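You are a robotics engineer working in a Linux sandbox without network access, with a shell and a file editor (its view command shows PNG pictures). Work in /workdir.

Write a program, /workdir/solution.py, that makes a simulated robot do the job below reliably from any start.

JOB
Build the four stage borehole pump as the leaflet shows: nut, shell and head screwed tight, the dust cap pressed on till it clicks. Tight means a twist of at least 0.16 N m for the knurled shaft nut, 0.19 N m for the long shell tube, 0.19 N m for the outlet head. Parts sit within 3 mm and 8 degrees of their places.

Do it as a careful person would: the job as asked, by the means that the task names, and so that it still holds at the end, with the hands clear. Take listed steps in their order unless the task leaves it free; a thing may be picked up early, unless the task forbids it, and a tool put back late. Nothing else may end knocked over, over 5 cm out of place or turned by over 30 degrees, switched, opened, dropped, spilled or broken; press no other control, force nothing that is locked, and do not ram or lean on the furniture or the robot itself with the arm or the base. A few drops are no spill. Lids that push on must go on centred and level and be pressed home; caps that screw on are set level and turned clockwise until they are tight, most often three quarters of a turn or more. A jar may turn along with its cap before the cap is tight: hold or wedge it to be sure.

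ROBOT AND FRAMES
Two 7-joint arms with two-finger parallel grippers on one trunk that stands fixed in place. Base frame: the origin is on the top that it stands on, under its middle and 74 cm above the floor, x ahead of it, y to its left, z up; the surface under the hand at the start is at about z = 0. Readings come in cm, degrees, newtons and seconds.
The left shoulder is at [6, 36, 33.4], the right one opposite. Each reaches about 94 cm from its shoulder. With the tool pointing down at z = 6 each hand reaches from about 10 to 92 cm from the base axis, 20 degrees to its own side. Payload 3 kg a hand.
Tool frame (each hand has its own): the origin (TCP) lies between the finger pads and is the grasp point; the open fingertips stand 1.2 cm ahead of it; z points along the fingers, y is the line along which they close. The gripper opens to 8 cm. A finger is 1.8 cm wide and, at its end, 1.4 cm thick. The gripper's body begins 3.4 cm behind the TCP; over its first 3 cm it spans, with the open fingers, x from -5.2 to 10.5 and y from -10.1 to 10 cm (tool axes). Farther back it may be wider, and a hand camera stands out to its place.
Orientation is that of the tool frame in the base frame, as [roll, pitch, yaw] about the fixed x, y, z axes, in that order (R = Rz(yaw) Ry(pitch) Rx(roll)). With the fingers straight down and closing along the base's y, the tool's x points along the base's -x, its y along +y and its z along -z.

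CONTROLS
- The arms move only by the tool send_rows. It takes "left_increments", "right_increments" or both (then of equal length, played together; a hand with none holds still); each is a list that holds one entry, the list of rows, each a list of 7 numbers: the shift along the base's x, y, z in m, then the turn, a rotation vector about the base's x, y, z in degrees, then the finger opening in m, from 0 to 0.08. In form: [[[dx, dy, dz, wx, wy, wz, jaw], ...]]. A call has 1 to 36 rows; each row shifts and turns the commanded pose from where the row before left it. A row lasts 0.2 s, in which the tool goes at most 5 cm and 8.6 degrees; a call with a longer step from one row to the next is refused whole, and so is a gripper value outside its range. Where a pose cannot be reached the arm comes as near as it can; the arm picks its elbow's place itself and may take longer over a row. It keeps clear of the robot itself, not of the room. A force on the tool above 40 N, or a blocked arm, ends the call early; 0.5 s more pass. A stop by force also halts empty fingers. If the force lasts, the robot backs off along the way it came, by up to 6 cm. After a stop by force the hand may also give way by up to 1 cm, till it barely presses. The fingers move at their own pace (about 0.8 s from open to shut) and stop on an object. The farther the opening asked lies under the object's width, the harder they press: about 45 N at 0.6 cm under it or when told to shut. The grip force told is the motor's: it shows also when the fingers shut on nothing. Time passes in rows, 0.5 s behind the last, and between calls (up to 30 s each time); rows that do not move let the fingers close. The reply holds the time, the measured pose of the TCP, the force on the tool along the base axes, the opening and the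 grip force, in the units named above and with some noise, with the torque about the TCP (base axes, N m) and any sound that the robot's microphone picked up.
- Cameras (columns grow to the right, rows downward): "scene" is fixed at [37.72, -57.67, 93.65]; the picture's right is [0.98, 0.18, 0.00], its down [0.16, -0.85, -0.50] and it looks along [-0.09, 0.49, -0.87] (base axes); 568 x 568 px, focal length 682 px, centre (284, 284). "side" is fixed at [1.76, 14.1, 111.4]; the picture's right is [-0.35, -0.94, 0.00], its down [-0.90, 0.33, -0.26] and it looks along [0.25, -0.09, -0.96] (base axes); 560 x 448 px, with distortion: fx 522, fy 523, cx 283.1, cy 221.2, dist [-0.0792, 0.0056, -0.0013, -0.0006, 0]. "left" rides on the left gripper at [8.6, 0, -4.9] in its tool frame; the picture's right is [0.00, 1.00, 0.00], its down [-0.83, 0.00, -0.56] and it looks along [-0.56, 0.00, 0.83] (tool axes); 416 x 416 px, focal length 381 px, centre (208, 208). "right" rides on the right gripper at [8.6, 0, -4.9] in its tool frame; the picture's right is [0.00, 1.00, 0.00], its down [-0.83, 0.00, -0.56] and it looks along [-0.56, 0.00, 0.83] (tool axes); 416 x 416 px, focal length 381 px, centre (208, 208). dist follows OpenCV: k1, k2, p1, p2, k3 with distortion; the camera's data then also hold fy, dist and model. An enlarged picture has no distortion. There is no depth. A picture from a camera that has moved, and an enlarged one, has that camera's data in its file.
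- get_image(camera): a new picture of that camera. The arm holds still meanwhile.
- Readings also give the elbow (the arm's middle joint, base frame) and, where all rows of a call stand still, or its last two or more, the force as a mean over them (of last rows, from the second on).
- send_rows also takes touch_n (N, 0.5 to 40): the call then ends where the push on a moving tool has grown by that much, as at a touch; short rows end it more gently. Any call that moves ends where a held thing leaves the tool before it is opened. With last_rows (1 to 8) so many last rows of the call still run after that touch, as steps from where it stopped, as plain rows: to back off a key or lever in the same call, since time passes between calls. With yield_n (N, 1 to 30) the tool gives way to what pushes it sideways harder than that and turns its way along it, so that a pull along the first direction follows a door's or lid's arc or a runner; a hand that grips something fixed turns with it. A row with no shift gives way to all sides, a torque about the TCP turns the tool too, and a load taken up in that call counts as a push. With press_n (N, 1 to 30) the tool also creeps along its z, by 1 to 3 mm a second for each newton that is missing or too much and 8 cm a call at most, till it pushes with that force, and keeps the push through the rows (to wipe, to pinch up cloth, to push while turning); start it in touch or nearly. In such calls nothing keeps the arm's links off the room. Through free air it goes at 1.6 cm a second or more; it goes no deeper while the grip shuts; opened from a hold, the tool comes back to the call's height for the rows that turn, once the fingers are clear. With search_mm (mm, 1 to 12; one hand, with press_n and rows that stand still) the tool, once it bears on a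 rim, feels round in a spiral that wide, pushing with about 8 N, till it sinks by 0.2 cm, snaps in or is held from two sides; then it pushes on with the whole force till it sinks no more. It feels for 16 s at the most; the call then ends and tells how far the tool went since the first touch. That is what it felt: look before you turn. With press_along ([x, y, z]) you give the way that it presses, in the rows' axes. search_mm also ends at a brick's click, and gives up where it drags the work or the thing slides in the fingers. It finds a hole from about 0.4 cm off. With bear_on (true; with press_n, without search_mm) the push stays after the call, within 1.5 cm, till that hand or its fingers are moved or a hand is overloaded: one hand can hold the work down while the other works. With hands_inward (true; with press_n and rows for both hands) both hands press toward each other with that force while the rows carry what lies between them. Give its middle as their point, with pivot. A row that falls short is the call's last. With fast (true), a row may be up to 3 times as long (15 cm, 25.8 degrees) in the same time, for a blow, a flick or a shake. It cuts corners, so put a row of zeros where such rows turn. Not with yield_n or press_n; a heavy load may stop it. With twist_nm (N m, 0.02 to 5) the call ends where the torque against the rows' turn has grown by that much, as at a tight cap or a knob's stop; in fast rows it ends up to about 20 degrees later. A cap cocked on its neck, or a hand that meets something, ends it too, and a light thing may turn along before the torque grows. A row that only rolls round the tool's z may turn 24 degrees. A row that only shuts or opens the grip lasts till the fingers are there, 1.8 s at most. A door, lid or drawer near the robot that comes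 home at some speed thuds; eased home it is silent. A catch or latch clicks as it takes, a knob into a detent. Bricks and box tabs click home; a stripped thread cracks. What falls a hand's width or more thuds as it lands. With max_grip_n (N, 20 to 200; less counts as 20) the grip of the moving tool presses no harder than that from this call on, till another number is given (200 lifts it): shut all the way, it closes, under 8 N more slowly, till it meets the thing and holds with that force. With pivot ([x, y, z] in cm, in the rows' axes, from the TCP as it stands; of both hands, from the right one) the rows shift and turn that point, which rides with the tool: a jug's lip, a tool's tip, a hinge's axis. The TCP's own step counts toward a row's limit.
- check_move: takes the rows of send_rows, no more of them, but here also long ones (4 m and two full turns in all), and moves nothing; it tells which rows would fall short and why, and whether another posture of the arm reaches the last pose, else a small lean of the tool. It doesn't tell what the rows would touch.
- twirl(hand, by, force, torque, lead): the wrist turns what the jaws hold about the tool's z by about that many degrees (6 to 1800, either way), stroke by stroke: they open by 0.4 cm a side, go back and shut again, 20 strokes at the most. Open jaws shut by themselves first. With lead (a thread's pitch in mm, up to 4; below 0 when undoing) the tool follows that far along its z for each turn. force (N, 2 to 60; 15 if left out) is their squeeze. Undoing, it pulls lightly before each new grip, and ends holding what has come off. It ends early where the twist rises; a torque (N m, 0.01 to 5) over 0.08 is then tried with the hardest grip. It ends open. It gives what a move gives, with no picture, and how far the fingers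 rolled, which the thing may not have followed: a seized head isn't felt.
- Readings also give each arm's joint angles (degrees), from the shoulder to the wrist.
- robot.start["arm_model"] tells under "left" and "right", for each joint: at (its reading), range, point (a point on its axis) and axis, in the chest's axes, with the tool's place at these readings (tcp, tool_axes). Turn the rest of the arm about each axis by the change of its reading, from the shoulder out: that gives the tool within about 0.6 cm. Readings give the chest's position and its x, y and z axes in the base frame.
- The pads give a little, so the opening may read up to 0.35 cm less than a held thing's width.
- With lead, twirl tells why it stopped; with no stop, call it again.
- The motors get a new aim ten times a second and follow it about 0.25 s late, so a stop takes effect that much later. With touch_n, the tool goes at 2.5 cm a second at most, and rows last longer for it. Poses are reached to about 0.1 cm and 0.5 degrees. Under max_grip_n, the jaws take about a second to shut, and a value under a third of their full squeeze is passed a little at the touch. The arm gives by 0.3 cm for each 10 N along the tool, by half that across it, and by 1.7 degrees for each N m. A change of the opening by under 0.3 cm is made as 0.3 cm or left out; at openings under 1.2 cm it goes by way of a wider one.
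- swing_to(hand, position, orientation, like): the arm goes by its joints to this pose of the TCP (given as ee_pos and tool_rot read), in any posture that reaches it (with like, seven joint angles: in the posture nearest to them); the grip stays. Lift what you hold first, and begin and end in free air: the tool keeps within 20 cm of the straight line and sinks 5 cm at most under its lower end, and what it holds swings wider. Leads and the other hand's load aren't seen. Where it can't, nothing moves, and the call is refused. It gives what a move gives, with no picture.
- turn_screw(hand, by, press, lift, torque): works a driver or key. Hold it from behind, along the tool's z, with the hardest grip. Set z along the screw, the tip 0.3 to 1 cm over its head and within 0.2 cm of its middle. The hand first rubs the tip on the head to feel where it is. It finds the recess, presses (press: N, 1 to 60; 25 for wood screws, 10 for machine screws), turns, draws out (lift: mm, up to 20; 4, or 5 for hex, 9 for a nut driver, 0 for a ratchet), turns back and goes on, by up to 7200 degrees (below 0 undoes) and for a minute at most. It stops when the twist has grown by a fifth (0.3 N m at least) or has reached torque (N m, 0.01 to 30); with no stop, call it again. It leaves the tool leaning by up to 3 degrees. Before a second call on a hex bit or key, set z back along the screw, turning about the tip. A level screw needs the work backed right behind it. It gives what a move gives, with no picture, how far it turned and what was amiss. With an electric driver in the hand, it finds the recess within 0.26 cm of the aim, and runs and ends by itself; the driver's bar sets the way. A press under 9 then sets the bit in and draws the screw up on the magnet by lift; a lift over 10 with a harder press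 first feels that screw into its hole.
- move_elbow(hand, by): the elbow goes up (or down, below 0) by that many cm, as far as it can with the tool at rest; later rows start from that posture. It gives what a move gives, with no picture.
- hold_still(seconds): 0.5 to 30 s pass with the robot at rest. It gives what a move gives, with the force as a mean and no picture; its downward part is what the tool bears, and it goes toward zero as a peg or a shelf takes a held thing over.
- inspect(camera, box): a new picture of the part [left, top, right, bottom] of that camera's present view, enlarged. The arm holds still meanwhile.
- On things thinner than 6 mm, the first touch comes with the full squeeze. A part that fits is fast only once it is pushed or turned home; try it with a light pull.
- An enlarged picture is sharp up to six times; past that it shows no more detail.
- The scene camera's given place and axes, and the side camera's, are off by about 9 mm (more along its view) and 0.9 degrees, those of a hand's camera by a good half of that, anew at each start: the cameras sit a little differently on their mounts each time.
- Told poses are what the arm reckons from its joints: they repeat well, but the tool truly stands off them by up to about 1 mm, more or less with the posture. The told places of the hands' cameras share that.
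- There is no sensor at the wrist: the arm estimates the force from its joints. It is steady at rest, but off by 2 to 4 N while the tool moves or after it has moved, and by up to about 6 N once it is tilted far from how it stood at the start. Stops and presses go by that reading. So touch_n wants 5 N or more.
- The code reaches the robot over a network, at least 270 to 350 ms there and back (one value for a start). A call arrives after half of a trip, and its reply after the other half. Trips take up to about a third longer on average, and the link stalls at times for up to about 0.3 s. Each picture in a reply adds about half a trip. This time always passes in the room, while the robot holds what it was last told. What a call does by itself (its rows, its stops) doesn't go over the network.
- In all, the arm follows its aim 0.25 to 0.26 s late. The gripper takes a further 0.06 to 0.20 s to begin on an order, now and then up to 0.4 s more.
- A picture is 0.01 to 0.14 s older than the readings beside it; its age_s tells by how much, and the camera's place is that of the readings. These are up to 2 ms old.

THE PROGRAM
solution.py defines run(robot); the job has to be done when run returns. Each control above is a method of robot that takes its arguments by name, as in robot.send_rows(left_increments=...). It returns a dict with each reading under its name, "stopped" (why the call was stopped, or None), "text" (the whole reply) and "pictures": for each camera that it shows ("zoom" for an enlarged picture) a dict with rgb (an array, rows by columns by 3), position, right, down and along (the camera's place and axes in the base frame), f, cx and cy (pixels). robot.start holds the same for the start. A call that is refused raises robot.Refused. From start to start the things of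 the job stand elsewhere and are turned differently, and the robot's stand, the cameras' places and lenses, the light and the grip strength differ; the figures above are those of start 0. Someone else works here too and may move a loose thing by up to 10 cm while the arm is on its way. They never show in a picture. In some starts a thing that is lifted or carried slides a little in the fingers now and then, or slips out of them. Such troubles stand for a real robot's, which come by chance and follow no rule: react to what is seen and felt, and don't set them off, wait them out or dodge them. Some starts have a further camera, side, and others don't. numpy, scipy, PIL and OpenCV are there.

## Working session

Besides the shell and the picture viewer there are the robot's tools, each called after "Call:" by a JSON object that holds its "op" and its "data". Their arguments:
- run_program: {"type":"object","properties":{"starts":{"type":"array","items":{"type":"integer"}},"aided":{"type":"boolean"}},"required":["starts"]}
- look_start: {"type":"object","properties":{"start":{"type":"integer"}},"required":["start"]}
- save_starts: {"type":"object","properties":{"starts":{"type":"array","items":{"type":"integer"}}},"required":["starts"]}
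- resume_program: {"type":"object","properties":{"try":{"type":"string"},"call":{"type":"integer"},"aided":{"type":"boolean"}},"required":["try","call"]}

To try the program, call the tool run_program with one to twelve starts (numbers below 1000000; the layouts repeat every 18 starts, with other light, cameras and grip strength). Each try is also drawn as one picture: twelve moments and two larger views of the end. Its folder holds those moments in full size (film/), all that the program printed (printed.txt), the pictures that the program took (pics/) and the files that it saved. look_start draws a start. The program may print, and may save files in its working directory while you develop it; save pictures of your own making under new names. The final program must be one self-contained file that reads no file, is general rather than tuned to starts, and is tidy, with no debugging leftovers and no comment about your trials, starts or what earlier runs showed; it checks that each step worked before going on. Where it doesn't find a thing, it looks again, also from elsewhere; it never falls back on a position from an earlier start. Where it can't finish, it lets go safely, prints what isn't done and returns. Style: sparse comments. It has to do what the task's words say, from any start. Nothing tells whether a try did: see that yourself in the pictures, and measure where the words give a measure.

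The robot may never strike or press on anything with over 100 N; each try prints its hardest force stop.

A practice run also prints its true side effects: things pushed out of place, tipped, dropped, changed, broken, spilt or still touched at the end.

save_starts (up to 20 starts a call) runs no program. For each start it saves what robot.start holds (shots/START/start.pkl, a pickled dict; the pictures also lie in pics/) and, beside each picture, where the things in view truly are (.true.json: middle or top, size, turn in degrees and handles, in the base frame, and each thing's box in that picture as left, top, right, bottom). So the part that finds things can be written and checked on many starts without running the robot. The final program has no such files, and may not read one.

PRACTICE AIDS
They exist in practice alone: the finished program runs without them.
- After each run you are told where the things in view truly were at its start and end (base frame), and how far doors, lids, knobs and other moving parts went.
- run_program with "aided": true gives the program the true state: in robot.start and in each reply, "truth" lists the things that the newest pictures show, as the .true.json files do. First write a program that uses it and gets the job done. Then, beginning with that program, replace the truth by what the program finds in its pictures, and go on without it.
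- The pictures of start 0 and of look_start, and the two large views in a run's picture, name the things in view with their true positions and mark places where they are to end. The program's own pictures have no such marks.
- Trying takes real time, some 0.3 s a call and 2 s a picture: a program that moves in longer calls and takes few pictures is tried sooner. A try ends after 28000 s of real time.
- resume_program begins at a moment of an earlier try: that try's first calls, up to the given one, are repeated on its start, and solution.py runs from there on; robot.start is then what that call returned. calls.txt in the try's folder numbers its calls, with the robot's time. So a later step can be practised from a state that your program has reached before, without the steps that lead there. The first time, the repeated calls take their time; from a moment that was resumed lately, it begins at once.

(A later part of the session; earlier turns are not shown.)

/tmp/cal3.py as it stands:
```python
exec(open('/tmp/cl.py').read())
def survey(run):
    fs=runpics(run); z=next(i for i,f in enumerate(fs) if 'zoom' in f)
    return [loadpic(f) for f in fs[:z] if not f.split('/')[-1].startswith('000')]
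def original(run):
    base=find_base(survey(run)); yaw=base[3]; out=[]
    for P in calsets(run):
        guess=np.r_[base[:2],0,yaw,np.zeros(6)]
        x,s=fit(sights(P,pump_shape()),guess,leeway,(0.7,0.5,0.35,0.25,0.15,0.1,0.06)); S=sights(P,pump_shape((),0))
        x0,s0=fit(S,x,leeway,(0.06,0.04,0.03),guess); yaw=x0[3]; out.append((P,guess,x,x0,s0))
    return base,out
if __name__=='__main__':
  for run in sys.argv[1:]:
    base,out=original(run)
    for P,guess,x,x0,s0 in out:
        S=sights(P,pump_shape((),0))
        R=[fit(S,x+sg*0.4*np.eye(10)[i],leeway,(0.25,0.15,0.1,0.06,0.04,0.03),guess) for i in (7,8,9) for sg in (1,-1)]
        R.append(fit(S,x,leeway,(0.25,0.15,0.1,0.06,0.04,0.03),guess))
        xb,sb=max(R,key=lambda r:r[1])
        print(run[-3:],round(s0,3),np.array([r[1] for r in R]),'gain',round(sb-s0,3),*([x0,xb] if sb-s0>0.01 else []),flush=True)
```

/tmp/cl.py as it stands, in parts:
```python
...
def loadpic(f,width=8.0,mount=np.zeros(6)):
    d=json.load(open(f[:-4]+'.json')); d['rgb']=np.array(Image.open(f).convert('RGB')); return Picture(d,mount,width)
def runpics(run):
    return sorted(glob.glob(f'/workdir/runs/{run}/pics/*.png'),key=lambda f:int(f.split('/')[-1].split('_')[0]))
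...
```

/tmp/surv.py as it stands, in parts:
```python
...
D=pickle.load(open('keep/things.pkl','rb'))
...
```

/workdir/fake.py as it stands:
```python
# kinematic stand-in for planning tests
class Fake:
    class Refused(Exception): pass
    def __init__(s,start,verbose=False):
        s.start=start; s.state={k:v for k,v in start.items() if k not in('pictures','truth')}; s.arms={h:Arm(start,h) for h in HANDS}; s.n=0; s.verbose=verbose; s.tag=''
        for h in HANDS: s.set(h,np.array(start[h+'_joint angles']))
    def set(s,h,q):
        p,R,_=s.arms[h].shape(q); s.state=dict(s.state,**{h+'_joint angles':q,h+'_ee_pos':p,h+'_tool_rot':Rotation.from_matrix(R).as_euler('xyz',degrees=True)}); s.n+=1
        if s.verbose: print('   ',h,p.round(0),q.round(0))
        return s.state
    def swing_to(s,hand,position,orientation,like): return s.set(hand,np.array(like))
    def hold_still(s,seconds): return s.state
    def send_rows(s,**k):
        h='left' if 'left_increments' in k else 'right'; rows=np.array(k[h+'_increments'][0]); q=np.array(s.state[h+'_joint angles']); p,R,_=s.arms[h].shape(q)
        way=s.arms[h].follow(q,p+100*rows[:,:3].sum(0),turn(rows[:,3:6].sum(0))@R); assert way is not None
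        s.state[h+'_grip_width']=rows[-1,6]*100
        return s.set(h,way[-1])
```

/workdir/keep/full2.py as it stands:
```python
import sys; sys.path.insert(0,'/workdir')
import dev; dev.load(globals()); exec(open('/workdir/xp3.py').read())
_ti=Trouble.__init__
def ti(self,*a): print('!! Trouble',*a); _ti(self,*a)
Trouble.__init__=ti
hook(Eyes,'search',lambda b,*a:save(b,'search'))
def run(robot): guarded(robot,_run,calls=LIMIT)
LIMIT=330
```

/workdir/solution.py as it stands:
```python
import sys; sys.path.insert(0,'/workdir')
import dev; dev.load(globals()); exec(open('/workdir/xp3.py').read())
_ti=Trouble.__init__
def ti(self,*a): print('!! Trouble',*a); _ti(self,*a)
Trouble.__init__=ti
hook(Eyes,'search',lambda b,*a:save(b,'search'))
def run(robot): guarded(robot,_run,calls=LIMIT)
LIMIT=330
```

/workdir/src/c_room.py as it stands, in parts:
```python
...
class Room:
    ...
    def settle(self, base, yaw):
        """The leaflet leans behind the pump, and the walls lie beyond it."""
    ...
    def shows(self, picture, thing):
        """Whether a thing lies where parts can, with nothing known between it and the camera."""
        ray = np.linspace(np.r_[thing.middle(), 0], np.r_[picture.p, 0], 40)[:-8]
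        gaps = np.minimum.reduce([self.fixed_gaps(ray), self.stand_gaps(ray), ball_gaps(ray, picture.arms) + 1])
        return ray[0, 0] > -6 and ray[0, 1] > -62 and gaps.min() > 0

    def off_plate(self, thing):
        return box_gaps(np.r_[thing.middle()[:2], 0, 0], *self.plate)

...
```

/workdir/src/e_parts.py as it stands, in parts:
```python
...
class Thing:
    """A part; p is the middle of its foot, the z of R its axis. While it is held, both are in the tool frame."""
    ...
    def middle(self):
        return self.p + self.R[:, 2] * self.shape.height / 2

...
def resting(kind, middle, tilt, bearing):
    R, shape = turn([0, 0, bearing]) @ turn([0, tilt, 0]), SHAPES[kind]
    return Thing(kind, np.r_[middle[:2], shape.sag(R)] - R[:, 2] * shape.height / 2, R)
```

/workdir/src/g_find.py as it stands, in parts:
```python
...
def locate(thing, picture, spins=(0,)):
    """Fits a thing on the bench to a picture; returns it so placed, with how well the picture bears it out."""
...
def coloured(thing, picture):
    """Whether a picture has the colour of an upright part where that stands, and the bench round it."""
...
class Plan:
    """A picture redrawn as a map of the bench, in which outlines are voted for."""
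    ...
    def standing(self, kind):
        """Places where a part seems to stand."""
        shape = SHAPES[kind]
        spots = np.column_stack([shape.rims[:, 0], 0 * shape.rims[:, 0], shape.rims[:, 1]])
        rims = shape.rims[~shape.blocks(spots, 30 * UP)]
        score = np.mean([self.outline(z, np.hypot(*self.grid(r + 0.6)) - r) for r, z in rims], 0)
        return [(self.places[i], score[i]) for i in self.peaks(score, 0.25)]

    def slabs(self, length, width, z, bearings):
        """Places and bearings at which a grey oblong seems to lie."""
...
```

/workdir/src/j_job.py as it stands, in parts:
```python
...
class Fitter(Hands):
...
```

```bash
cd /workdir; cat > /tmp/surv2.py <<'E'
exec(open('/tmp/surv.py').read().split("for run in sys.argv")[0])
for run in sys.argv[1:]:
    n=int(run[-3:]); fs=runpics(run); z=next(i for i,f in enumerate(fs) if 'zoom' in f); fs=[f for f in fs[:z] if not f.split('/')[-1].startswith('000')]
    base,out=original(run); M={'left':out[0][3][4:],'right':out[1][3][4:]}
    if n==248: M['left']=np.array([0.55,-0.66,0.58,-0.22,-0.43,0.36])
    b=Fitter(Fake(start)); b.room.settle(out[1][3][:3],out[1][3][3]); T=[Thing(*t) for t in D[n%18][1]]; tube=next(u for u in T if u.kind=='tube')
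    tr_,fa=[],[]
    for f in fs:
        p=loadpic(f,mount=M[f.split('_')[-1][:-4]]); p.arms=np.array([[0,0,200,1.]]); plan=Plan(p)
        for place,bearing,score in plan.slabs(TUBE_LENGTH,5.48,2.74,range(0,180,6)):
            g=resting('tube',place,90,bearing)
            if score>0.55 and b.room.shows(p,g) and b.room.off_plate(g)>0.5:
                t,s=locate(g,p); (tr_ if np.linalg.norm(t.middle()-tube.middle())<3 else fa).append((round(float(score+s),2),round(float(score),2)))
        if n==248:
            for place,score in plan.standing('impeller'):
                g=Thing('impeller',place)
                if min(np.linalg.norm(u.p-place) for u in T if u.kind=='impeller')<2: print('   ',f[-13:],place,round(score,2),round(locate(g,p)[1],2),coloured(g,p),b.room.shows(p,g))
    print(n,'true',sorted(tr_)[::-1][:2],'false',sorted(fa)[::-1][:2],flush=True)
E
(python3 /tmp/surv2.py $(ls runs | grep -E '^0(62|58|59)_' | awk 'NR%2') > /tmp/c1.txt 2>&1 &  python3 /tmp/surv2.py $(ls runs | grep -E '^0(62|58|59)_' | awk 'NR%2==0') > /tmp/c2.txt 2>&1; wait); cat /tmp/c1.txt /tmp/c2.txt | sort | cut -c1-120
```

```text
    /027_left.png [22.77 -2.05  0.  ] 0.4 0.56 True True
    /027_left.png [23.44 -0.38  0.  ] 0.46 0.38 False True
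    /027_left.png [29.44  8.29  0.  ] 0.49 0.59 True True
    /027_left.png [29.94  9.62  0.  ] 0.5 0.42 False True
    005_right.png [23.07 -2.11  0.  ] 0.48 0.49 True True
    016_right.png [  6.26 -12.3    0.  ] 0.47 0.33 True True
    016_right.png [  8.26 -21.3    0.  ] 0.47 0.46 True True
    016_right.png [22.93 -1.97  0.  ] 0.49 0.44 True True
    020_right.png [23.02 -2.07  0.  ] 0.42 0.38 True True
    020_right.png [29.52  8.26  0.  ] 0.47 0.43 True True
218 true [(2.05, 1.3), (1.97, 1.24)] false [(1.02, 0.8), (0.96, 0.65)]
219 true [(1.78, 1.15), (1.75, 1.12)] false [(1.08, 0.83), (1.06, 0.81)]
220 true [(1.77, 1.13), (1.72, 1.07)] false [(1.21, 0.93), (1.03, 0.86)]
221 true [(1.88, 1.31), (1.87, 1.35)] false [(1.22, 0.9), (1.08, 0.91)]
222 true [(1.93, 1.32), (1.86, 1.2)] false [(1.2, 0.88), (1.13, 0.95)]
223 true [(1.66, 1.06), (1.51, 0.93)] false [(1.06, 0.83), (1.04, 0.82)]
224 true [(1.67, 1.22)] false [(1.11, 0.64), (1.02, 0.81)]
225 true [(1.35, 0.83), (1.34, 0.82)] false [(1.23, 0.92), (0.92, 0.56)]
226 true [(1.76, 1.19), (1.7, 1.13)] false [(1.03, 0.63), (0.94, 0.79)]
227 true [(1.8, 1.23), (1.21, 0.8)] false [(1.1, 0.72), (1.07, 0.7)]
228 true [(2.09, 1.41), (2.03, 1.38)] false [(1.14, 0.67), (1.03, 0.79)]
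229 true [(2.02, 1.31), (2.01, 1.36)] false [(1.09, 0.94), (1.05, 0.84)]
230 true [(2.0, 1.27), (1.62, 0.87)] false [(1.3, 0.89), (1.15, 0.81)]
231 true [(1.96, 1.31), (1.96, 1.27)] false [(1.1, 0.92), (1.08, 0.9)]
232 true [(1.98, 1.26), (0.85, 0.55)] false [(1.07, 0.87), (1.02, 0.59)]
233 true [(1.94, 1.26), (1.88, 1.22)] false [(1.04, 0.84), (1.03, 0.8)]
234 true [(2.03, 1.25), (1.88, 1.25)] false [(1.06, 0.77), (1.02, 0.81)]
235 true [(1.99, 1.21), (1.9, 1.12)] false [(1.05, 0.72), (1.01, 0.69)]
236 true [(2.06, 1.3), (2.04, 1.28)] false [(1.03, 0.81), (0.9, 0.61)]
237 true [(1.85, 1.14), (1.78, 1.03)] false [(1.15, 0.89), (1.09, 0.84)]
238 true [(1.8, 1.11), (1.75, 1.06)] false [(1.1, 0.9), (1.07, 0.84)]
239 true [(2.03, 1.39), (2.03, 1.36)] false [(1.18, 0.89), (1.06, 0.89)]
240 true [(1.99, 1.3), (1.9, 1.19)] false [(1.2, 0.92), (1.17, 0.96)]
241 true [(1.74, 1.07), (1.5, 0.95)] false [(1.11, 0.84), (1.08, 0.86)]
242 true [(1.66, 1.18), (1.31, 0.61)] false [(1.05, 0.87), (0.99, 0.6)]
243 true [(1.49, 0.89), (1.48, 0.88)] false [(1.01, 0.65), (0.97, 0.76)]
244 true [(1.76, 1.17), (1.7, 1.11)] false [(1.04, 0.65), (0.99, 0.78)]
245 true [(1.65, 1.2), (1.52, 1.09)] false [(1.12, 0.69), (1.11, 0.74)]
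246 true [(2.06, 1.37), (2.05, 1.36)] false [(1.14, 0.69), (0.99, 0.68)]
247 true [(2.13, 1.33), (2.09, 1.3)] false [(1.1, 0.93), (0.99, 0.79)]
248 true [(1.98, 1.33), (1.51, 0.78)] false [(1.18, 0.83), (1.12, 0.76)]
249 true [(2.12, 1.41), (2.01, 1.34)] false [(1.11, 0.85), (1.09, 0.9)]
250 true [(1.98, 1.29)] false [(1.19, 0.95), (1.04, 0.85)]
251 true [(2.0, 1.34), (1.75, 1.13)] false [(1.0, 0.81), (0.98, 0.82)]
252 true [(1.88, 1.16), (1.79, 1.19)] false [(1.07, 0.63), (1.02, 0.82)]
253 true [(1.99, 1.22), (1.95, 1.23)] false [(0.95, 0.75), (0.93, 0.75)]
```

```bash
cd /workdir; sed -i 's/^LIMIT=330/LIMIT=3000/' keep/full2.py; cp keep/full2.py solution.py
```

```text
(no output)
```

Call:
{"op": "run_program", "data": {"starts": [243,248,250,242,253,245], "aided": true}}

```text
start 243: the program ran to its end; ended at 2197 s after 885 calls; force stops 0; side effects: none; picture: runs/065_start243/film.png
truly, at the start (base frame, cm): strainer sleeve middle [8.7, 17.5, 1.4], turned -60.0 degrees; stage bowl middle [17.5, 8.7, 0.8], turned 126.0 degrees; stage impeller middle [30.0, -10.5, 0.9], turned 28.0 degrees; diffuser plate middle [26.5, 47.4, 0.5], turned 165.0 degrees; stage bowl middle [29.2, 32.9, 0.8], turned -11.0 degrees; stage impeller middle [50.9, -26.7, 0.9], turned -158.0 degrees; diffuser plate middle [37.2, 25.4, 0.5], turned -149.0 degrees; stage bowl middle [19.1, 28.3, 0.8], turned -95.0 degrees; stage impeller middle [21.7, -20.8, 0.9], turned -143.0 degrees; diffuser plate middle [47.3, 8.3, 0.5], turned -166.0 degrees; stage bowl middle [40.0, 38.5, 0.8], turned -2.0 degrees; stage impeller middle [27.2, -1.3, 0.9], turned 170.0 degrees; diffuser plate middle [32.5, -21.0, 0.5], turned -75.0 degrees; top bearing middle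 [39.2, -6.8, 0.7], turned 70.0 degrees; check valve middle [49.9, -5.6, 2.1], turned -156.0 degrees; knurled shaft nut middle [40.2, 14.2, 0.6], turned -30.0 degrees
truly, at the end (base frame, cm): strainer sleeve middle [38.5, 4.0, 4.4], turned 2.0 degrees; stage bowl middle [38.5, 4.0, 11.9], turned 157.0 degrees; stage impeller middle [38.5, 4.0, 12.6], turned 29.0 degrees; diffuser plate middle [38.5, 4.0, 10.8], turned 106.0 degrees; stage bowl middle [38.5, 4.0, 9.8], turned -40.0 degrees; stage impeller middle [38.5, 4.0, 8.2], turned -150.0 degrees; diffuser plate middle [38.5, 4.0, 13.0], turned 112.0 degrees; stage bowl middle [38.5, 4.0, 14.1], turned 17.0 degrees; stage impeller middle [38.5, 4.0, 14.7], turned -91.0 degrees; diffuser plate middle [38.5, 4.0, 15.2], turned -179.0 degrees; stage bowl middle [38.5, 4.0, 7.6], turned 166.0 degrees; stage impeller middle [38.5, 4.0, 10.4], turned -149.0 degrees; diffuser plate middle [38.5, 4.0, 8.7], turned -44.0 degrees; top bearing middle [38.5, 4.0, 16.2], turned 92.0 degrees; check valve middle [38.5, 4.0, 21.4], turned -157.0 degrees; knurled shaft nut middle [38.5, 4.0, 17.7], turned -29.0 degrees
The diffuser did not stay in the fingers.
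The tube has to be reversed.
The tube is not where it was seen.
      >> heard: snap
The pump is built.
## end 885 real=2541 cpu=234

start 248: the program ran to its end; ended at 1660 s after 706 calls; force stops 0; side effects: none; picture: runs/065_start248/film.png
truly, at the start (base frame, cm): strainer sleeve middle [16.6, -10.9, 1.4], turned -38.0 degrees; stage bowl middle [12.7, 2.7, 0.8], turned 89.0 degrees; stage impeller middle [22.9, -2.0, 0.9], turned 6.0 degrees; diffuser plate middle [48.0, 9.4, 0.5], turned -123.0 degrees; stage bowl middle [57.3, 23.6, 0.8], turned -3.0 degrees; stage impeller middle [29.5, 8.4, 0.9], turned -158.0 degrees; diffuser plate middle [19.2, 12.6, 0.5], turned -123.0 degrees; stage bowl middle [39.3, 31.3, 0.8], turned 128.0 degrees; stage impeller middle [8.1, -21.3, 0.9], turned 71.0 degrees; diffuser plate middle [34.4, -50.0, 0.5], turned -74.0 degrees; stage bowl middle [38.2, 8.1, 0.8], turned -65.0 degrees; stage impeller middle [6.2, -12.3, 0.9], turned 41.0 degrees; diffuser plate middle [39.8, -37.4, 0.5], turned 142.0 degrees; top bearing middle [24.6, -23.8, 0.7], turned 17.0 degrees; check valve middle [32.0, -25.6, 2.1], turned -31.0 degrees; knurled shaft nut middle [21.4, 20.6, 0.6], turned -65.0 degrees
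truly, at the end (base frame, cm): strainer sleeve middle [38.5, -6.0, 4.4], turned -68.0 degrees; stage bowl middle [38.5, -6.0, 7.6], turned 69.0 degrees; stage impeller middle [38.5, -6.0, 10.4], turned 33.0 degrees; diffuser plate middle [38.5, -6.0, 15.2], turned -154.0 degrees; stage bowl middle [38.5, -6.0, 11.9], turned -123.0 degrees; stage impeller middle [38.5, -6.0, 8.2], turned 153.0 degrees; diffuser plate middle [38.5, -6.0, 10.8], turned -123.0 degrees; stage bowl middle [38.5, -6.0, 9.8], turned 39.0 degrees; stage impeller middle [38.5, -6.0, 12.6], turned -26.0 degrees; diffuser plate middle [38.5, -6.0, 13.0], turned -5.0 degrees; stage bowl middle [38.5, -6.0, 14.1], turned -85.0 degrees; stage impeller middle [38.5, -6.0, 14.7], turned 32.0 degrees; diffuser plate middle [38.5, -6.0, 8.7], turned -178.0 degrees; top bearing middle [38.5, -6.0, 16.2], turned 57.0 degrees; check valve middle [38.5, -6.0, 21.4], turned -33.0 degrees; knurled shaft nut middle [38.5, -6.0, 17.7], turned -116.0 degrees
      >> heard: snap
The pump is built.
## end 706 real=1703 cpu=191

start 250: the program ran to its end; ended at 1741 s after 747 calls; force stops 0; side effects: none; picture: runs/065_start250/film.png
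truly, at the start (base frame, cm): strainer sleeve middle [50.2, 40.2, 1.4], turned -77.0 degrees; stage bowl middle [47.5, 15.7, 0.8], turned -119.0 degrees; stage impeller middle [26.4, 4.9, 0.9], turned 19.0 degrees; diffuser plate middle [17.7, 11.8, 0.5], turned -62.0 degrees; stage bowl middle [32.3, 43.8, 0.8], turned -165.0 degrees; stage impeller middle [10.4, 0.8, 0.9], turned 116.0 degrees; diffuser plate middle [33.2, 34.8, 0.5], turned -153.0 degrees; stage bowl middle [14.0, 49.4, 0.8], turned -41.0 degrees; stage impeller middle [24.5, -15.4, 0.9], turned 31.0 degrees; diffuser plate middle [31.6, -5.4, 0.5], turned -124.0 degrees; stage bowl middle [49.0, 28.4, 0.8], turned -88.0 degrees; stage impeller middle [42.8, 3.6, 0.9], turned 124.0 degrees; diffuser plate middle [22.8, -4.6, 0.5], turned -48.0 degrees; top bearing middle [21.6, 37.7, 0.7], turned -61.0 degrees; check valve middle [34.2, 25.0, 2.1], turned -35.0 degrees; knurled shaft nut middle [28.6, 54.5, 0.6], turned 122.0 degrees
truly, at the end (base frame, cm): strainer sleeve middle [38.5, 14.0, 4.4], turned 113.0 degrees; stage bowl middle [38.6, 14.0, 14.1], turned -129.0 degrees; stage impeller middle [38.5, 14.0, 10.4], turned 30.0 degrees; diffuser plate middle [38.5, 14.0, 8.7], turned -42.0 degrees; stage bowl middle [38.5, 14.0, 7.6], turned 165.0 degrees; stage impeller middle [38.5, 14.0, 14.7], turned 150.0 degrees; diffuser plate middle [38.6, 14.0, 13.0], turned 15.0 degrees; stage bowl middle [38.5, 14.0, 9.8], turned -111.0 degrees; stage impeller middle [38.5, 14.0, 8.2], turned 90.0 degrees; diffuser plate middle [38.6, 14.0, 15.2], turned -134.0 degrees; stage bowl middle [38.5, 14.0, 11.9], turned 172.0 degrees; stage impeller middle [38.5, 14.0, 12.6], turned 151.0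 degrees; diffuser plate middle [38.5, 14.0, 10.8], turned -28.0 degrees; top bearing middle [38.5, 14.0, 16.2], turned 30.0 degrees; check valve middle [38.5, 14.0, 21.4], turned -26.0 degrees; knurled shaft nut middle [38.5, 14.0, 17.7], turned 49.0 degrees
      >> heard: snap
The pump is built.
## end 747 real=1817 cpu=200

start 242: the program ran to its end; ended at 2237 s after 890 calls; force stops 0; side effects: none; picture: runs/065_start242/film.png
truly, at the start (base frame, cm): strainer sleeve middle [25.5, 6.7, 1.4], turned 22.0 degrees; stage bowl middle [29.7, 15.6, 0.8], turned 132.0 degrees; stage impeller middle [18.1, 1.9, 0.9], turned -166.0 degrees; diffuser plate middle [9.2, 8.8, 0.5], turned 44.0 degrees; stage bowl middle [26.7, 26.4, 0.8], turned -106.0 degrees; stage impeller middle [44.9, -28.6, 0.9], turned -132.0 degrees; diffuser plate middle [49.2, 7.3, 0.5], turned 176.0 degrees; stage bowl middle [41.8, 35.4, 0.8], turned -172.0 degrees; stage impeller middle [40.8, -5.5, 0.9], turned -151.0 degrees; diffuser plate middle [33.6, -24.5, 0.5], turned 74.0 degrees; stage bowl middle [38.7, 16.7, 0.8], turned -166.0 degrees; stage impeller middle [25.0, -1.3, 0.9], turned -152.0 degrees; diffuser plate middle [21.0, -14.3, 0.5], turned -173.0 degrees; top bearing middle [22.2, -28.9, 0.7], turned 47.0 degrees; check valve middle [48.9, -9.1, 2.1], turned 10.0 degrees; knurled shaft nut middle [43.9, 26.2, 0.6], turned 25.0 degrees
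truly, at the end (base frame, cm): strainer sleeve middle [38.5, 4.0, 4.4], turned -2.0 degrees; stage bowl middle [38.5, 4.0, 7.6], turned 132.0 degrees; stage impeller middle [38.5, 4.0, 8.2], turned -150.0 degrees; diffuser plate middle [38.5, 4.0, 13.0], turned 124.0 degrees; stage bowl middle [38.5, 4.0, 14.1], turned -135.0 degrees; stage impeller middle [38.5, 4.0, 12.6], turned -90.0 degrees; diffuser plate middle [38.5, 4.0, 15.2], turned 157.0 degrees; stage bowl middle [38.5, 4.0, 9.8], turned 12.0 degrees; stage impeller middle [38.5, 4.0, 14.7], turned -151.0 degrees; diffuser plate middle [38.5, 4.0, 8.7], turned 134.0 degrees; stage bowl middle [38.5, 4.0, 11.9], turned 166.0 degrees; stage impeller middle [38.5, 4.0, 10.4], turned -148.0 degrees; diffuser plate middle [38.5, 4.1, 10.8], turned 148.0 degrees; top bearing middle [38.6, 4.0, 16.2], turned 121.0 degrees; check valve middle [38.6, 4.0, 21.4], turned 50.0 degrees; knurled shaft nut middle [38.5, 4.0, 17.7], turned 1.0 degrees
The impeller did not stay in the fingers.
amiss: barred
amiss: barred
amiss: barred
The tube has to be reversed.
      >> heard: snap
The pump is built.
## end 890 real=2576 cpu=233

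start 253: the program ran to its end; ended at 2380 s after 974 calls; force stops 1, the hardest at 40 N; side effects: none; picture: runs/065_start253/film.png
truly, at the start (base frame, cm): strainer sleeve middle [32.8, 7.2, 1.4], turned 2.0 degrees; stage bowl middle [21.5, -3.1, 0.8], turned -86.0 degrees; stage impeller middle [28.6, -9.3, 0.9], turned -58.0 degrees; diffuser plate middle [12.3, 6.1, 0.5], turned 83.0 degrees; stage bowl middle [20.9, 13.2, 0.8], turned -121.0 degrees; stage impeller middle [24.7, -28.8, 0.9], turned -66.0 degrees; diffuser plate middle [11.2, 18.3, 0.5], turned 33.0 degrees; stage bowl middle [22.8, 23.1, 0.8], turned 79.0 degrees; stage impeller middle [35.7, -32.5, 0.9], turned -47.0 degrees; diffuser plate middle [45.1, -43.7, 0.5], turned 41.0 degrees; stage bowl middle [32.3, 16.0, 0.8], turned 177.0 degrees; stage impeller middle [19.0, -35.9, 0.9], turned -164.0 degrees; diffuser plate middle [45.5, -21.5, 0.5], turned 111.0 degrees; top bearing middle [20.4, -13.6, 0.7], turned -29.0 degrees; check valve middle [18.4, -23.1, 2.1], turned 140.0 degrees; knurled shaft nut middle [38.9, 6.2, 0.6], turned 20.0 degrees
truly, at the end (base frame, cm): strainer sleeve middle [38.5, -6.0, 4.4], turned 0.0 degrees; stage bowl middle [38.5, -6.0, 7.6], turned -104.0 degrees; stage impeller middle [38.5, -6.0, 8.2], turned -30.0 degrees; diffuser plate middle [38.5, -6.0, 13.0], turned 54.0 degrees; stage bowl middle [38.5, -6.0, 14.1], turned -128.0 degrees; stage impeller middle [38.5, -6.0, 12.6], turned 151.0 degrees; diffuser plate middle [38.5, -6.0, 10.8], turned 46.0 degrees; stage bowl middle [38.5, -6.0, 11.9], turned 61.0 degrees; stage impeller middle [38.5, -6.0, 10.4], turned -28.0 degrees; diffuser plate middle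 [38.5, -6.0, 8.7], turned 91.0 degrees; stage bowl middle [38.5, -5.9, 9.8], turned 148.0 degrees; stage impeller middle [38.5, -6.0, 14.7], turned -146.0 degrees; diffuser plate middle [38.5, -6.0, 15.2], turned 142.0 degrees; top bearing middle [38.5, -6.0, 16.2], turned -8.0 degrees; check valve middle [38.5, -6.0, 21.4], turned 49.0 degrees; long shell tube middle [38.5, -6.0, 12.6], turned 136.0 degrees
The tube did not stay in the fingers.
The head did not stay in the fingers.
The tube has to be reversed.
      >> heard: snap
The pump is built.
## end 974 real=2898 cpu=247

start 245: the program ran to its end; ended at 2685 s after 1064 calls; force stops 0; side effects: none; picture: runs/065_start245/film.png
truly, at the start (base frame, cm): strainer sleeve middle [12.1, 0.9, 1.4], turned -6.0 degrees; stage bowl middle [8.0, 16.7, 0.8], turned -70.0 degrees; stage impeller middle [19.4, -25.8, 0.9], turned 95.0 degrees; diffuser plate middle [44.2, 27.1, 0.5], turned -165.0 degrees; stage bowl middle [21.6, 10.3, 0.8], turned -24.0 degrees; stage impeller middle [23.0, -11.6, 0.9], turned 46.0 degrees; diffuser plate middle [36.1, 33.8, 0.5], turned 50.0 degrees; stage bowl middle [18.1, 21.7, 0.8], turned 94.0 degrees; stage impeller middle [29.0, -19.3, 0.9], turned 37.0 degrees; diffuser plate middle [9.4, -16.2, 0.5], turned 173.0 degrees; stage bowl middle [34.6, 12.7, 0.8], turned 43.0 degrees; stage impeller middle [49.1, 13.6, 0.9], turned 167.0 degrees; diffuser plate middle [32.8, -42.4, 0.5], turned 13.0 degrees; top bearing middle [48.2, 3.5, 0.7], turned -63.0 degrees; check valve middle [55.3, -33.9, 2.1], turned -29.0 degrees; knurled shaft nut middle [25.0, -0.4, 0.6], turned 93.0 degrees
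truly, at the end (base frame, cm): strainer sleeve middle [38.5, -6.0, 4.4], turned -16.0 degrees; stage bowl middle [38.5, -6.1, 14.1], turned -6.0 degrees; stage impeller middle [38.5, -6.0, 14.7], turned -24.0 degrees; diffuser plate middle [38.5, -6.0, 10.8], turned 146.0 degrees; stage bowl middle [38.5, -6.0, 11.9], turned -39.0 degrees; stage impeller middle [38.5, -6.0, 10.4], turned 92.0 degrees; diffuser plate middle [38.5, -6.0, 13.0], turned -7.0 degrees; stage bowl middle [38.5, -6.0, 9.8], turned 86.0 degrees; stage impeller middle [38.5, -6.0, 12.6], turned 33.0 degrees; diffuser plate middle [38.5, -6.1, 15.2], turned 108.0 degrees; stage bowl middle [38.5, -6.0, 7.6], turned 3.0 degrees; stage impeller middle [38.5, -6.0, 8.2], turned 150.0 degrees; diffuser plate middle [38.5, -6.0, 8.7], turned 56.0 degrees; top bearing middle [38.5, -6.1, 16.2], turned -99.0 degrees; check valve middle [38.5, -6.0, 21.4], turned 21.0 degrees; knurled shaft nut middle [38.5, -6.0, 17.7], turned 124.0 degrees
The bowl did not stay in the fingers.
The tube did not stay in the fingers.
The tube has to be reversed.
Trying again: no clear way for the left arm.
The head did not stay in the fingers.
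      >> heard: snap
The pump is built.
## end 1064 real=3014 cpu=430
```

```bash
cd /workdir; f(){ grep -v 'head pan' runs/065_start$1/my/log.txt | grep -v hold_still; }; echo 253; f 253 | grep -n -B7 -A3 -E 'above 40|40 N|force on the tool (rose|went|was|exceed)' | cut -c1-210 | head -30; f 253 | grep '>> ' | sed 's/[0-9]\+//g' | cut -c1-110 | sort | uniq -c; echo 245; f 245 | grep -B16 -A6 'Trying again' | cut -c1-210
```

```text
253
1094-  [909] 2251.7 send_rows r n1 d[-0.01, 0.05, -1.68] w[-0.8, -2.4, 0.0] j0.0  -> [38.41, -5.93, 25.78] [-179.9, -2.3, -20.0] F[1.1, 1.6, 0.6] Tz0.06 w3.63 25.7
1095-  [910] 2254.6 send_rows r n9 d[0.0, 0.0, -2.07] w[0.0, 0.0, 0.0] j0.0 {'touch_n': 7} -> [38.49, -5.93, 24.33] [-179.9, -2.2, -20.0] F[2.2, 1.4, 1.2] Tz0.03 w3.63 26.0
1096-      >> stopped in row 9 (right hand): the force on the tool changed by as much as was asked; the commanded pose now lies on the row's line, as far along as the tool got
1097-sunk cap goal 21.9 at 22.52 True
1098-  [911] 2257.0 send_rows r n8 d[0.0, 0.0, 0.0] w[0.0, 0.0, 0.0] j0.0 {'press_n': 16} -> [38.52, -5.94, 24.27] [-179.7, -2.4, -20.0] F[0.0, -1.4, 16.0] Tz-0.02 w3.63 25.6
1099-  [912] 2259.5 send_rows r n8 d[0.0, 0.0, 0.0] w[0.0, 0.0, 0.0] j0.0 {'press_n': 23} -> [38.55, -5.93, 24.13] [-179.5, -2.5, -20.0] F[-3.6, -2.8, 25.1] Tz0.0 w3.63 26.4
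1100-  [913] 2260.9 send_rows r n8 d[0.0, 0.0, 0.0] w[0.0, 0.0, 0.0] j0.0 {'press_n': 30} -> [38.52, -5.95, 24.02] [-179.5, -2.4, -19.9] F[0.8, 0.9, 2.1] Tz-0.06 w3.63 26.4
1101:      >> stopped in row 4 (right hand): the force on the tool passed its limit at 40 N (the readings are from after the stop); the commanded pose is now the measured one
1102-  [914] 2264.6 send_rows r n14 d[0.0, 0.0, -1.3] w[0.0, 0.0, 0.0] j0.0  -> [38.54, -5.93, 23.98] [-179.7, -2.3, -19.9] F[-5.0, -5.6, 28.2] Tz-0.05 w3.66 26.2
1103-  [915] 2265.7 send_rows r n1 d[0.0, 0.0, 0.05] w[0.0, 0.0, 0.0] j0.0 {'touch_n': 15} -> [38.54, -5.93, 23.98] [-179.7, -2.3, -19.9] F[-4.9, -5.7, 28.1] Tz-0.05 w3.66 26.2
1104-  [916] 2267.9 send_rows r n1 d[0.0, 0.0, 0.0] w[0.0, 0.0, 0.0] j4.9  -> [38.53, -5.94, 23.99] [-179.8, -2.3, -19.9] F[1.4, 1.8, 1.0] Tz-0.03 w4.96 0.2
      2       >> fingers rolled: -.
      8       >> fingers rolled: .
      1       >> heard: snap
     11       >> stopped in row  (left hand): the force on the tool changed by as much as was asked; the commanded pos
      1       >> stopped in row  (left hand): the held thing left the tool; the commanded pose is now the measured one
      5       >> stopped in row  (right hand): the force on the tool changed by as much as was asked; the commanded po
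      1       >> stopped in row  (right hand): the force on the tool passed its limit at  N (the readings are from aft
      1       >> stopped in row  (right hand): the held thing left the tool; the commanded pose is now the measured on
      4       >> stopped: the twist at the wrist rose to the torque asked for
     10       >> strokes: 
245
  [768] inspect left tube
located tube [45.8  31.6   2.73] [-0.2  -0.4  -0.01] 0.78
  [769] check every row is in reach
  [770] 1834.9 send_rows l n7 d[-0.2, -0.4, -6.52] w[-0.0, 0.0, -0.0] j7.3 {'touch_n': 9} -> [44.95, 36.84, 4.4] [-179.9, -0.1, 99.9] F[-3.4, 2.0, 1.5] Tz0.17 w7.33 0.1
  [771] 1836.5 send_rows l n4 d[0.0, -0.0, -1.5] w[0.0, -0.0, 0.0] j7.3 {'touch_n': 9} -> [44.93, 36.83, 2.8] [-179.8, -0.1, 99.9] F[-1.4, 2.1, 0.0] Tz0.14 w7.33 0.0
  [772] 1837.5 send_rows l n1 d[-0.04, -0.01, 0.02] w[-0.1, -0.2, 0.1] j7.3  -> [44.93, 36.83, 2.82] [-179.8, -0.1, 99.9] F[-1.4, 2.0, 0.0] Tz0.14 w7.33 0.1
  [773] 1838.5 send_rows l n1 d[-0.04, -0.01, -0.0] w[-0.1, -0.2, 0.1] j7.3  -> [44.83, 36.81, 2.8] [179.6, 0.0, 99.9] F[-2.0, 1.7, 0.6] Tz0.12 w7.33 0.1
  [774] 1839.5 send_rows l n1 d[0.04, 0.01, 0.02] w[-0.1, 0.3, 0.1] j7.3  -> [44.83, 36.82, 2.8] [179.7, 0.0, 99.9] F[-2.0, 1.7, 0.6] Tz0.11 w7.33 0.0
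  [775] 1841.5 send_rows l n1 d[0.0, 0.0, 0.0] w[0.0, 0.0, 0.0] j0.0 {'max_grip_n': 200} -> [44.85, 36.81, 2.87] [-179.9, 0.0, 99.9] F[-2.7, 0.5, 0.5] Tz-0.07 w5.32 24.7
  [776] 1842.9 send_rows l n3 d[0.0, 0.0, 1.5] w[0.0, 0.0, 0.0] j0.0  -> [44.87, 36.82, 4.37] [-179.9, -0.1, 100.4] F[-1.6, 0.9, -1.7] Tz-0.1 w5.32 25.1
  [777] 1844.7 send_rows l n5 d[0.24, 0.41, 6.49] w[0.0, 0.0, 0.0] j0.0  -> [45.15, 37.18, 10.81] [-179.9, 0.2, 100.3] F[-2.8, 1.4, -2.1] Tz0.02 w5.32 24.8
  [779] get_image left tube
   tight [ 0.04 -0.    0.05 -0.    0.03  0.01] 0.76 loose [ 0.03 -0.    0.05 -0.    0.31  0.01] 0.75
in hand tube [ 0.04 -0.    0.05 -0.    0.03  0.01] 0.76
place for tube [3.0, [46.0, 32.0, 0.0], 280, [97.6, 67.2, -64.7, 127.6, -12.1, 78.7, -56.0]] of 1
!! Trouble no clear way for the left arm
Trying again: no clear way for the left arm.
  [781] get_image left tube
   tight [ 0.03 -0.    0.01 -0.    0.07  0.  ] 0.76 loose [ 0.02  0.    0.01 -0.    0.55 -0.  ] 0.76
in hand tube [ 0.03 -0.    0.01 -0.    0.07  0.  ] 0.76
place for tube [3.0, [46.0, 32.0, 0.0], 280, [97.6, 67.2, -64.7, 127.6, -12.0, 78.7, -56.0]] of 1
!! Trouble no clear way for the left arm
  [782] 1902.7 send_rows l n28 d[0.0, 0.0, -10.84] w[0.0, 0.0, 0.0] j0.0 {'touch_n': 6} -> [45.15, 37.29, 2.89] [-179.9, 0.3, 100.3] F[-2.9, 1.3, -1.4] Tz0.14 w5.32 24.9
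```

```bash
cd /workdir; f(){ grep -v 'head pan' runs/065_start$1/my/log.txt | grep -v hold_still; }; f 243 | grep -B26 -A12 'tube is not where' | cut -c1-200
```

```text
  [683] 1670.3 send_rows l n5 d[4.56, 0.63, 4.64] w[0.0, 0.0, 0.0] j0.0  -> [42.86, 40.75, 18.1] [-179.5, 44.7, 10.4] F[-0.7, 0.5, -2.7] Tz-0.12 w5.43 23.3
  [685] get_image left unscrew
   tight [ 0.19 -0.03 -0.05 -0.36 -0.38 -0.02] 0.81 loose [ 0.14 -0.03 -0.11 -0.39 -0.54 -0.  ] 0.82
in hand tube [ 0.19 -0.03 -0.05 -0.36 -0.38 -0.02] 0.81
place for tube [4.4, [42.0, 40.0, 0.0], 280, [6.1, -14.3, -12.5, 161.8, 21.4, 33.2, -104.0]] of 6
  [686] 1691.4 swing_to l dq 0  -> [42.48, 37.45, 17.34] [-179.9, 14.5, 99.8] F[1.3, 0.2, -3.6] Tz-0.02 w5.43 23.3
  [688] get_image left unscrew
   tight [ 0.01 -0.01 -0.    0.06 -0.82 -0.  ] 0.82 loose [ 0.03 -0.01 -0.03  0.03 -1.16 -0.  ] 0.83
in hand tube [ 0.01 -0.01 -0.    0.06 -0.82 -0.  ] 0.82
  [689] 1697.3 send_rows l n6 d[0.01, -0.02, -5.0] w[0.8, 0.1, -0.0] j0.0 {'touch_n': 15} -> [42.48, 37.47, 12.4] [-179.5, 13.8, 100.3] F[0.2, -0.2, -2.3] Tz-0.03 w5.43 23.4
  [690] 1698.9 send_rows l n2 d[0.2, -1.13, -1.32] w[14.8, 2.6, 0.0] j0.0 {'touch_n': 15} -> [42.62, 36.34, 11.02] [-179.6, -1.0, 99.9] F[1.6, 1.5, -2.5] Tz-0.11 w5.4 23.4
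  [691] 1700.6 send_rows l n3 d[0.16, -0.88, -2.04] w[14.8, 2.6, 0.0] j0.0 {'touch_n': 15} -> [42.82, 35.47, 9.03] [-179.7, -16.4, 99.8] F[-1.0, 0.7, -0.4] Tz-0.1 w5.4 22.8
  [692] 1703.3 send_rows l n3 d[0.1, -0.57, -2.63] w[14.8, 2.6, -0.0] j0.0 {'touch_n': 15} -> [42.91, 34.88, 6.35] [-179.6, -31.3, 99.9] F[0.1, 0.7, -0.7] Tz0.1 w5.4 22.5
  [693] 1705.4 send_rows l n4 d[0.04, -0.22, -3.03] w[14.8, 2.6, 0.0] j0.0 {'touch_n': 15} -> [42.91, 34.69, 3.34] [179.8, -46.2, 100.4] F[0.5, 1.5, -1.4] Tz0.01 w5.4 22.8
  [694] 1707.2 send_rows l n6 d[-0.0, -0.0, -1.0] w[0.0, 0.0, -0.0] j0.0 {'touch_n': 6} -> [42.9, 34.63, 2.98] [179.8, -46.3, 100.5] F[1.0, 0.9, -0.4] Tz-0.05 w5.4 22.5
      >> stopped in row 5 (left hand): the force on the tool changed by as much as was asked; the commanded pose now lies on the row's line, as far along as the tool got
  [695] 1708.4 send_rows l n1 d[0.0, 0.0, 0.0] w[0.0, 0.0, 0.0] j7.3  -> [42.9, 34.63, 2.97] [179.8, -46.3, 100.5] F[0.8, 1.1, 1.6] Tz-0.02 w7.29 0.3
  [696] 1710.3 send_rows l n5 d[0.07, 0.06, 4.93] w[0.0, 0.0, 0.0] j7.3  -> [42.95, 34.8, 7.9] [179.8, -46.3, 100.4] F[0.4, 1.3, 1.2] Tz0.04 w7.29 0.1
## state 696 tube t=1710.3 real=2078 cpu=205
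    tube end [-0.17  0.98  0.  ]
== tube [43.2 33.4  2.7] 90 2.03 left 280 0 0 [-16.  -2.   1. 163.   0.  19. -95.]
  [697] 1711.6 send_rows l n1 d[0.0, 0.0, 0.0] w[0.0, 0.0, 0.0] j7.3  -> [42.95, 34.8, 7.88] [179.8, -46.3, 100.5] F[0.2, 1.3, 1.3] Tz0.01 w7.29 0.0
  [698] 1715.0 swing_to l dq 2  -> [41.06, 45.25, 18.81] [-179.9, 0.0, 100.0] F[-0.6, -0.1, 0.5] Tz-0.07 w7.29 0.1
  [699] 1716.5 send_rows l n3 d[0.0, 0.0, -8.0] w[0.0, 0.0, 0.0] j7.3  -> [41.04, 45.23, 10.81] [-179.8, -0.1, 100.0] F[0.5, 1.1, 1.2] Tz-0.04 w7.29 0.1
  [701] inspect left tube
located tube [41.88 39.7   2.73] [-0.12 -0.3  -0.01] 0.16
The tube is not where it was seen.
  [702] 1721.0 send_rows l n6 d[5.06, 1.95, 13.37] w[2.2, -0.4, -40.0] j7.3  -> [46.02, 47.17, 24.19] [-179.9, -2.0, 59.9] F[0.1, 0.0, -0.5] Tz-0.32 w7.29 0.1
  [704] inspect left tube
  [705] 1725.5 swing_to l dq 4  -> [50.19, 38.56, 24.2] [-180.0, -2.2, -10.0] F[-1.1, 0.2, -0.9] Tz0.03 w7.29 0.2
  [707] inspect left tube
   poses [(6.7, 0.63, 90), (6.7, 0.63, 90), (6.7, 0.63, 90), (6.7, 0.63, 90), (6.7, 0.63, 90), (-1.8, 0.37, 89), (-3.2, 0.14, 19)]
studied tube [40.26 39.44  2.77] tilt 90 to -79 low -0.03 0.63 [True, True]
    tube end [-0.19  0.98 -0.01]
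== tube [41.5 32.9  2.9] 90 2.35 left 281 0 0 [-14.  -4.  -1. 166.  -0.  18. -94.]
  [708] 1732.1 send_rows l n1 d[0.0, 0.0, 0.0] w[0.0, 0.0, 0.0] j7.3  -> [50.17, 38.59, 24.19] [179.9, -2.2, -9.8] F[-1.1, 0.1, -0.7] Tz0.03 w7.29 0.0
  [709] 1735.5 swing_to l dq 0  -> [39.21, 44.67, 10.84] [180.0, 0.0, 101.0] F[-0.6, 0.7, -0.9] Tz0.09 w7.29 0.1
  [711] inspect left tube
located tube [40.24 39.47  2.77] [-0.02  0.03 -0.02] 0.68
```

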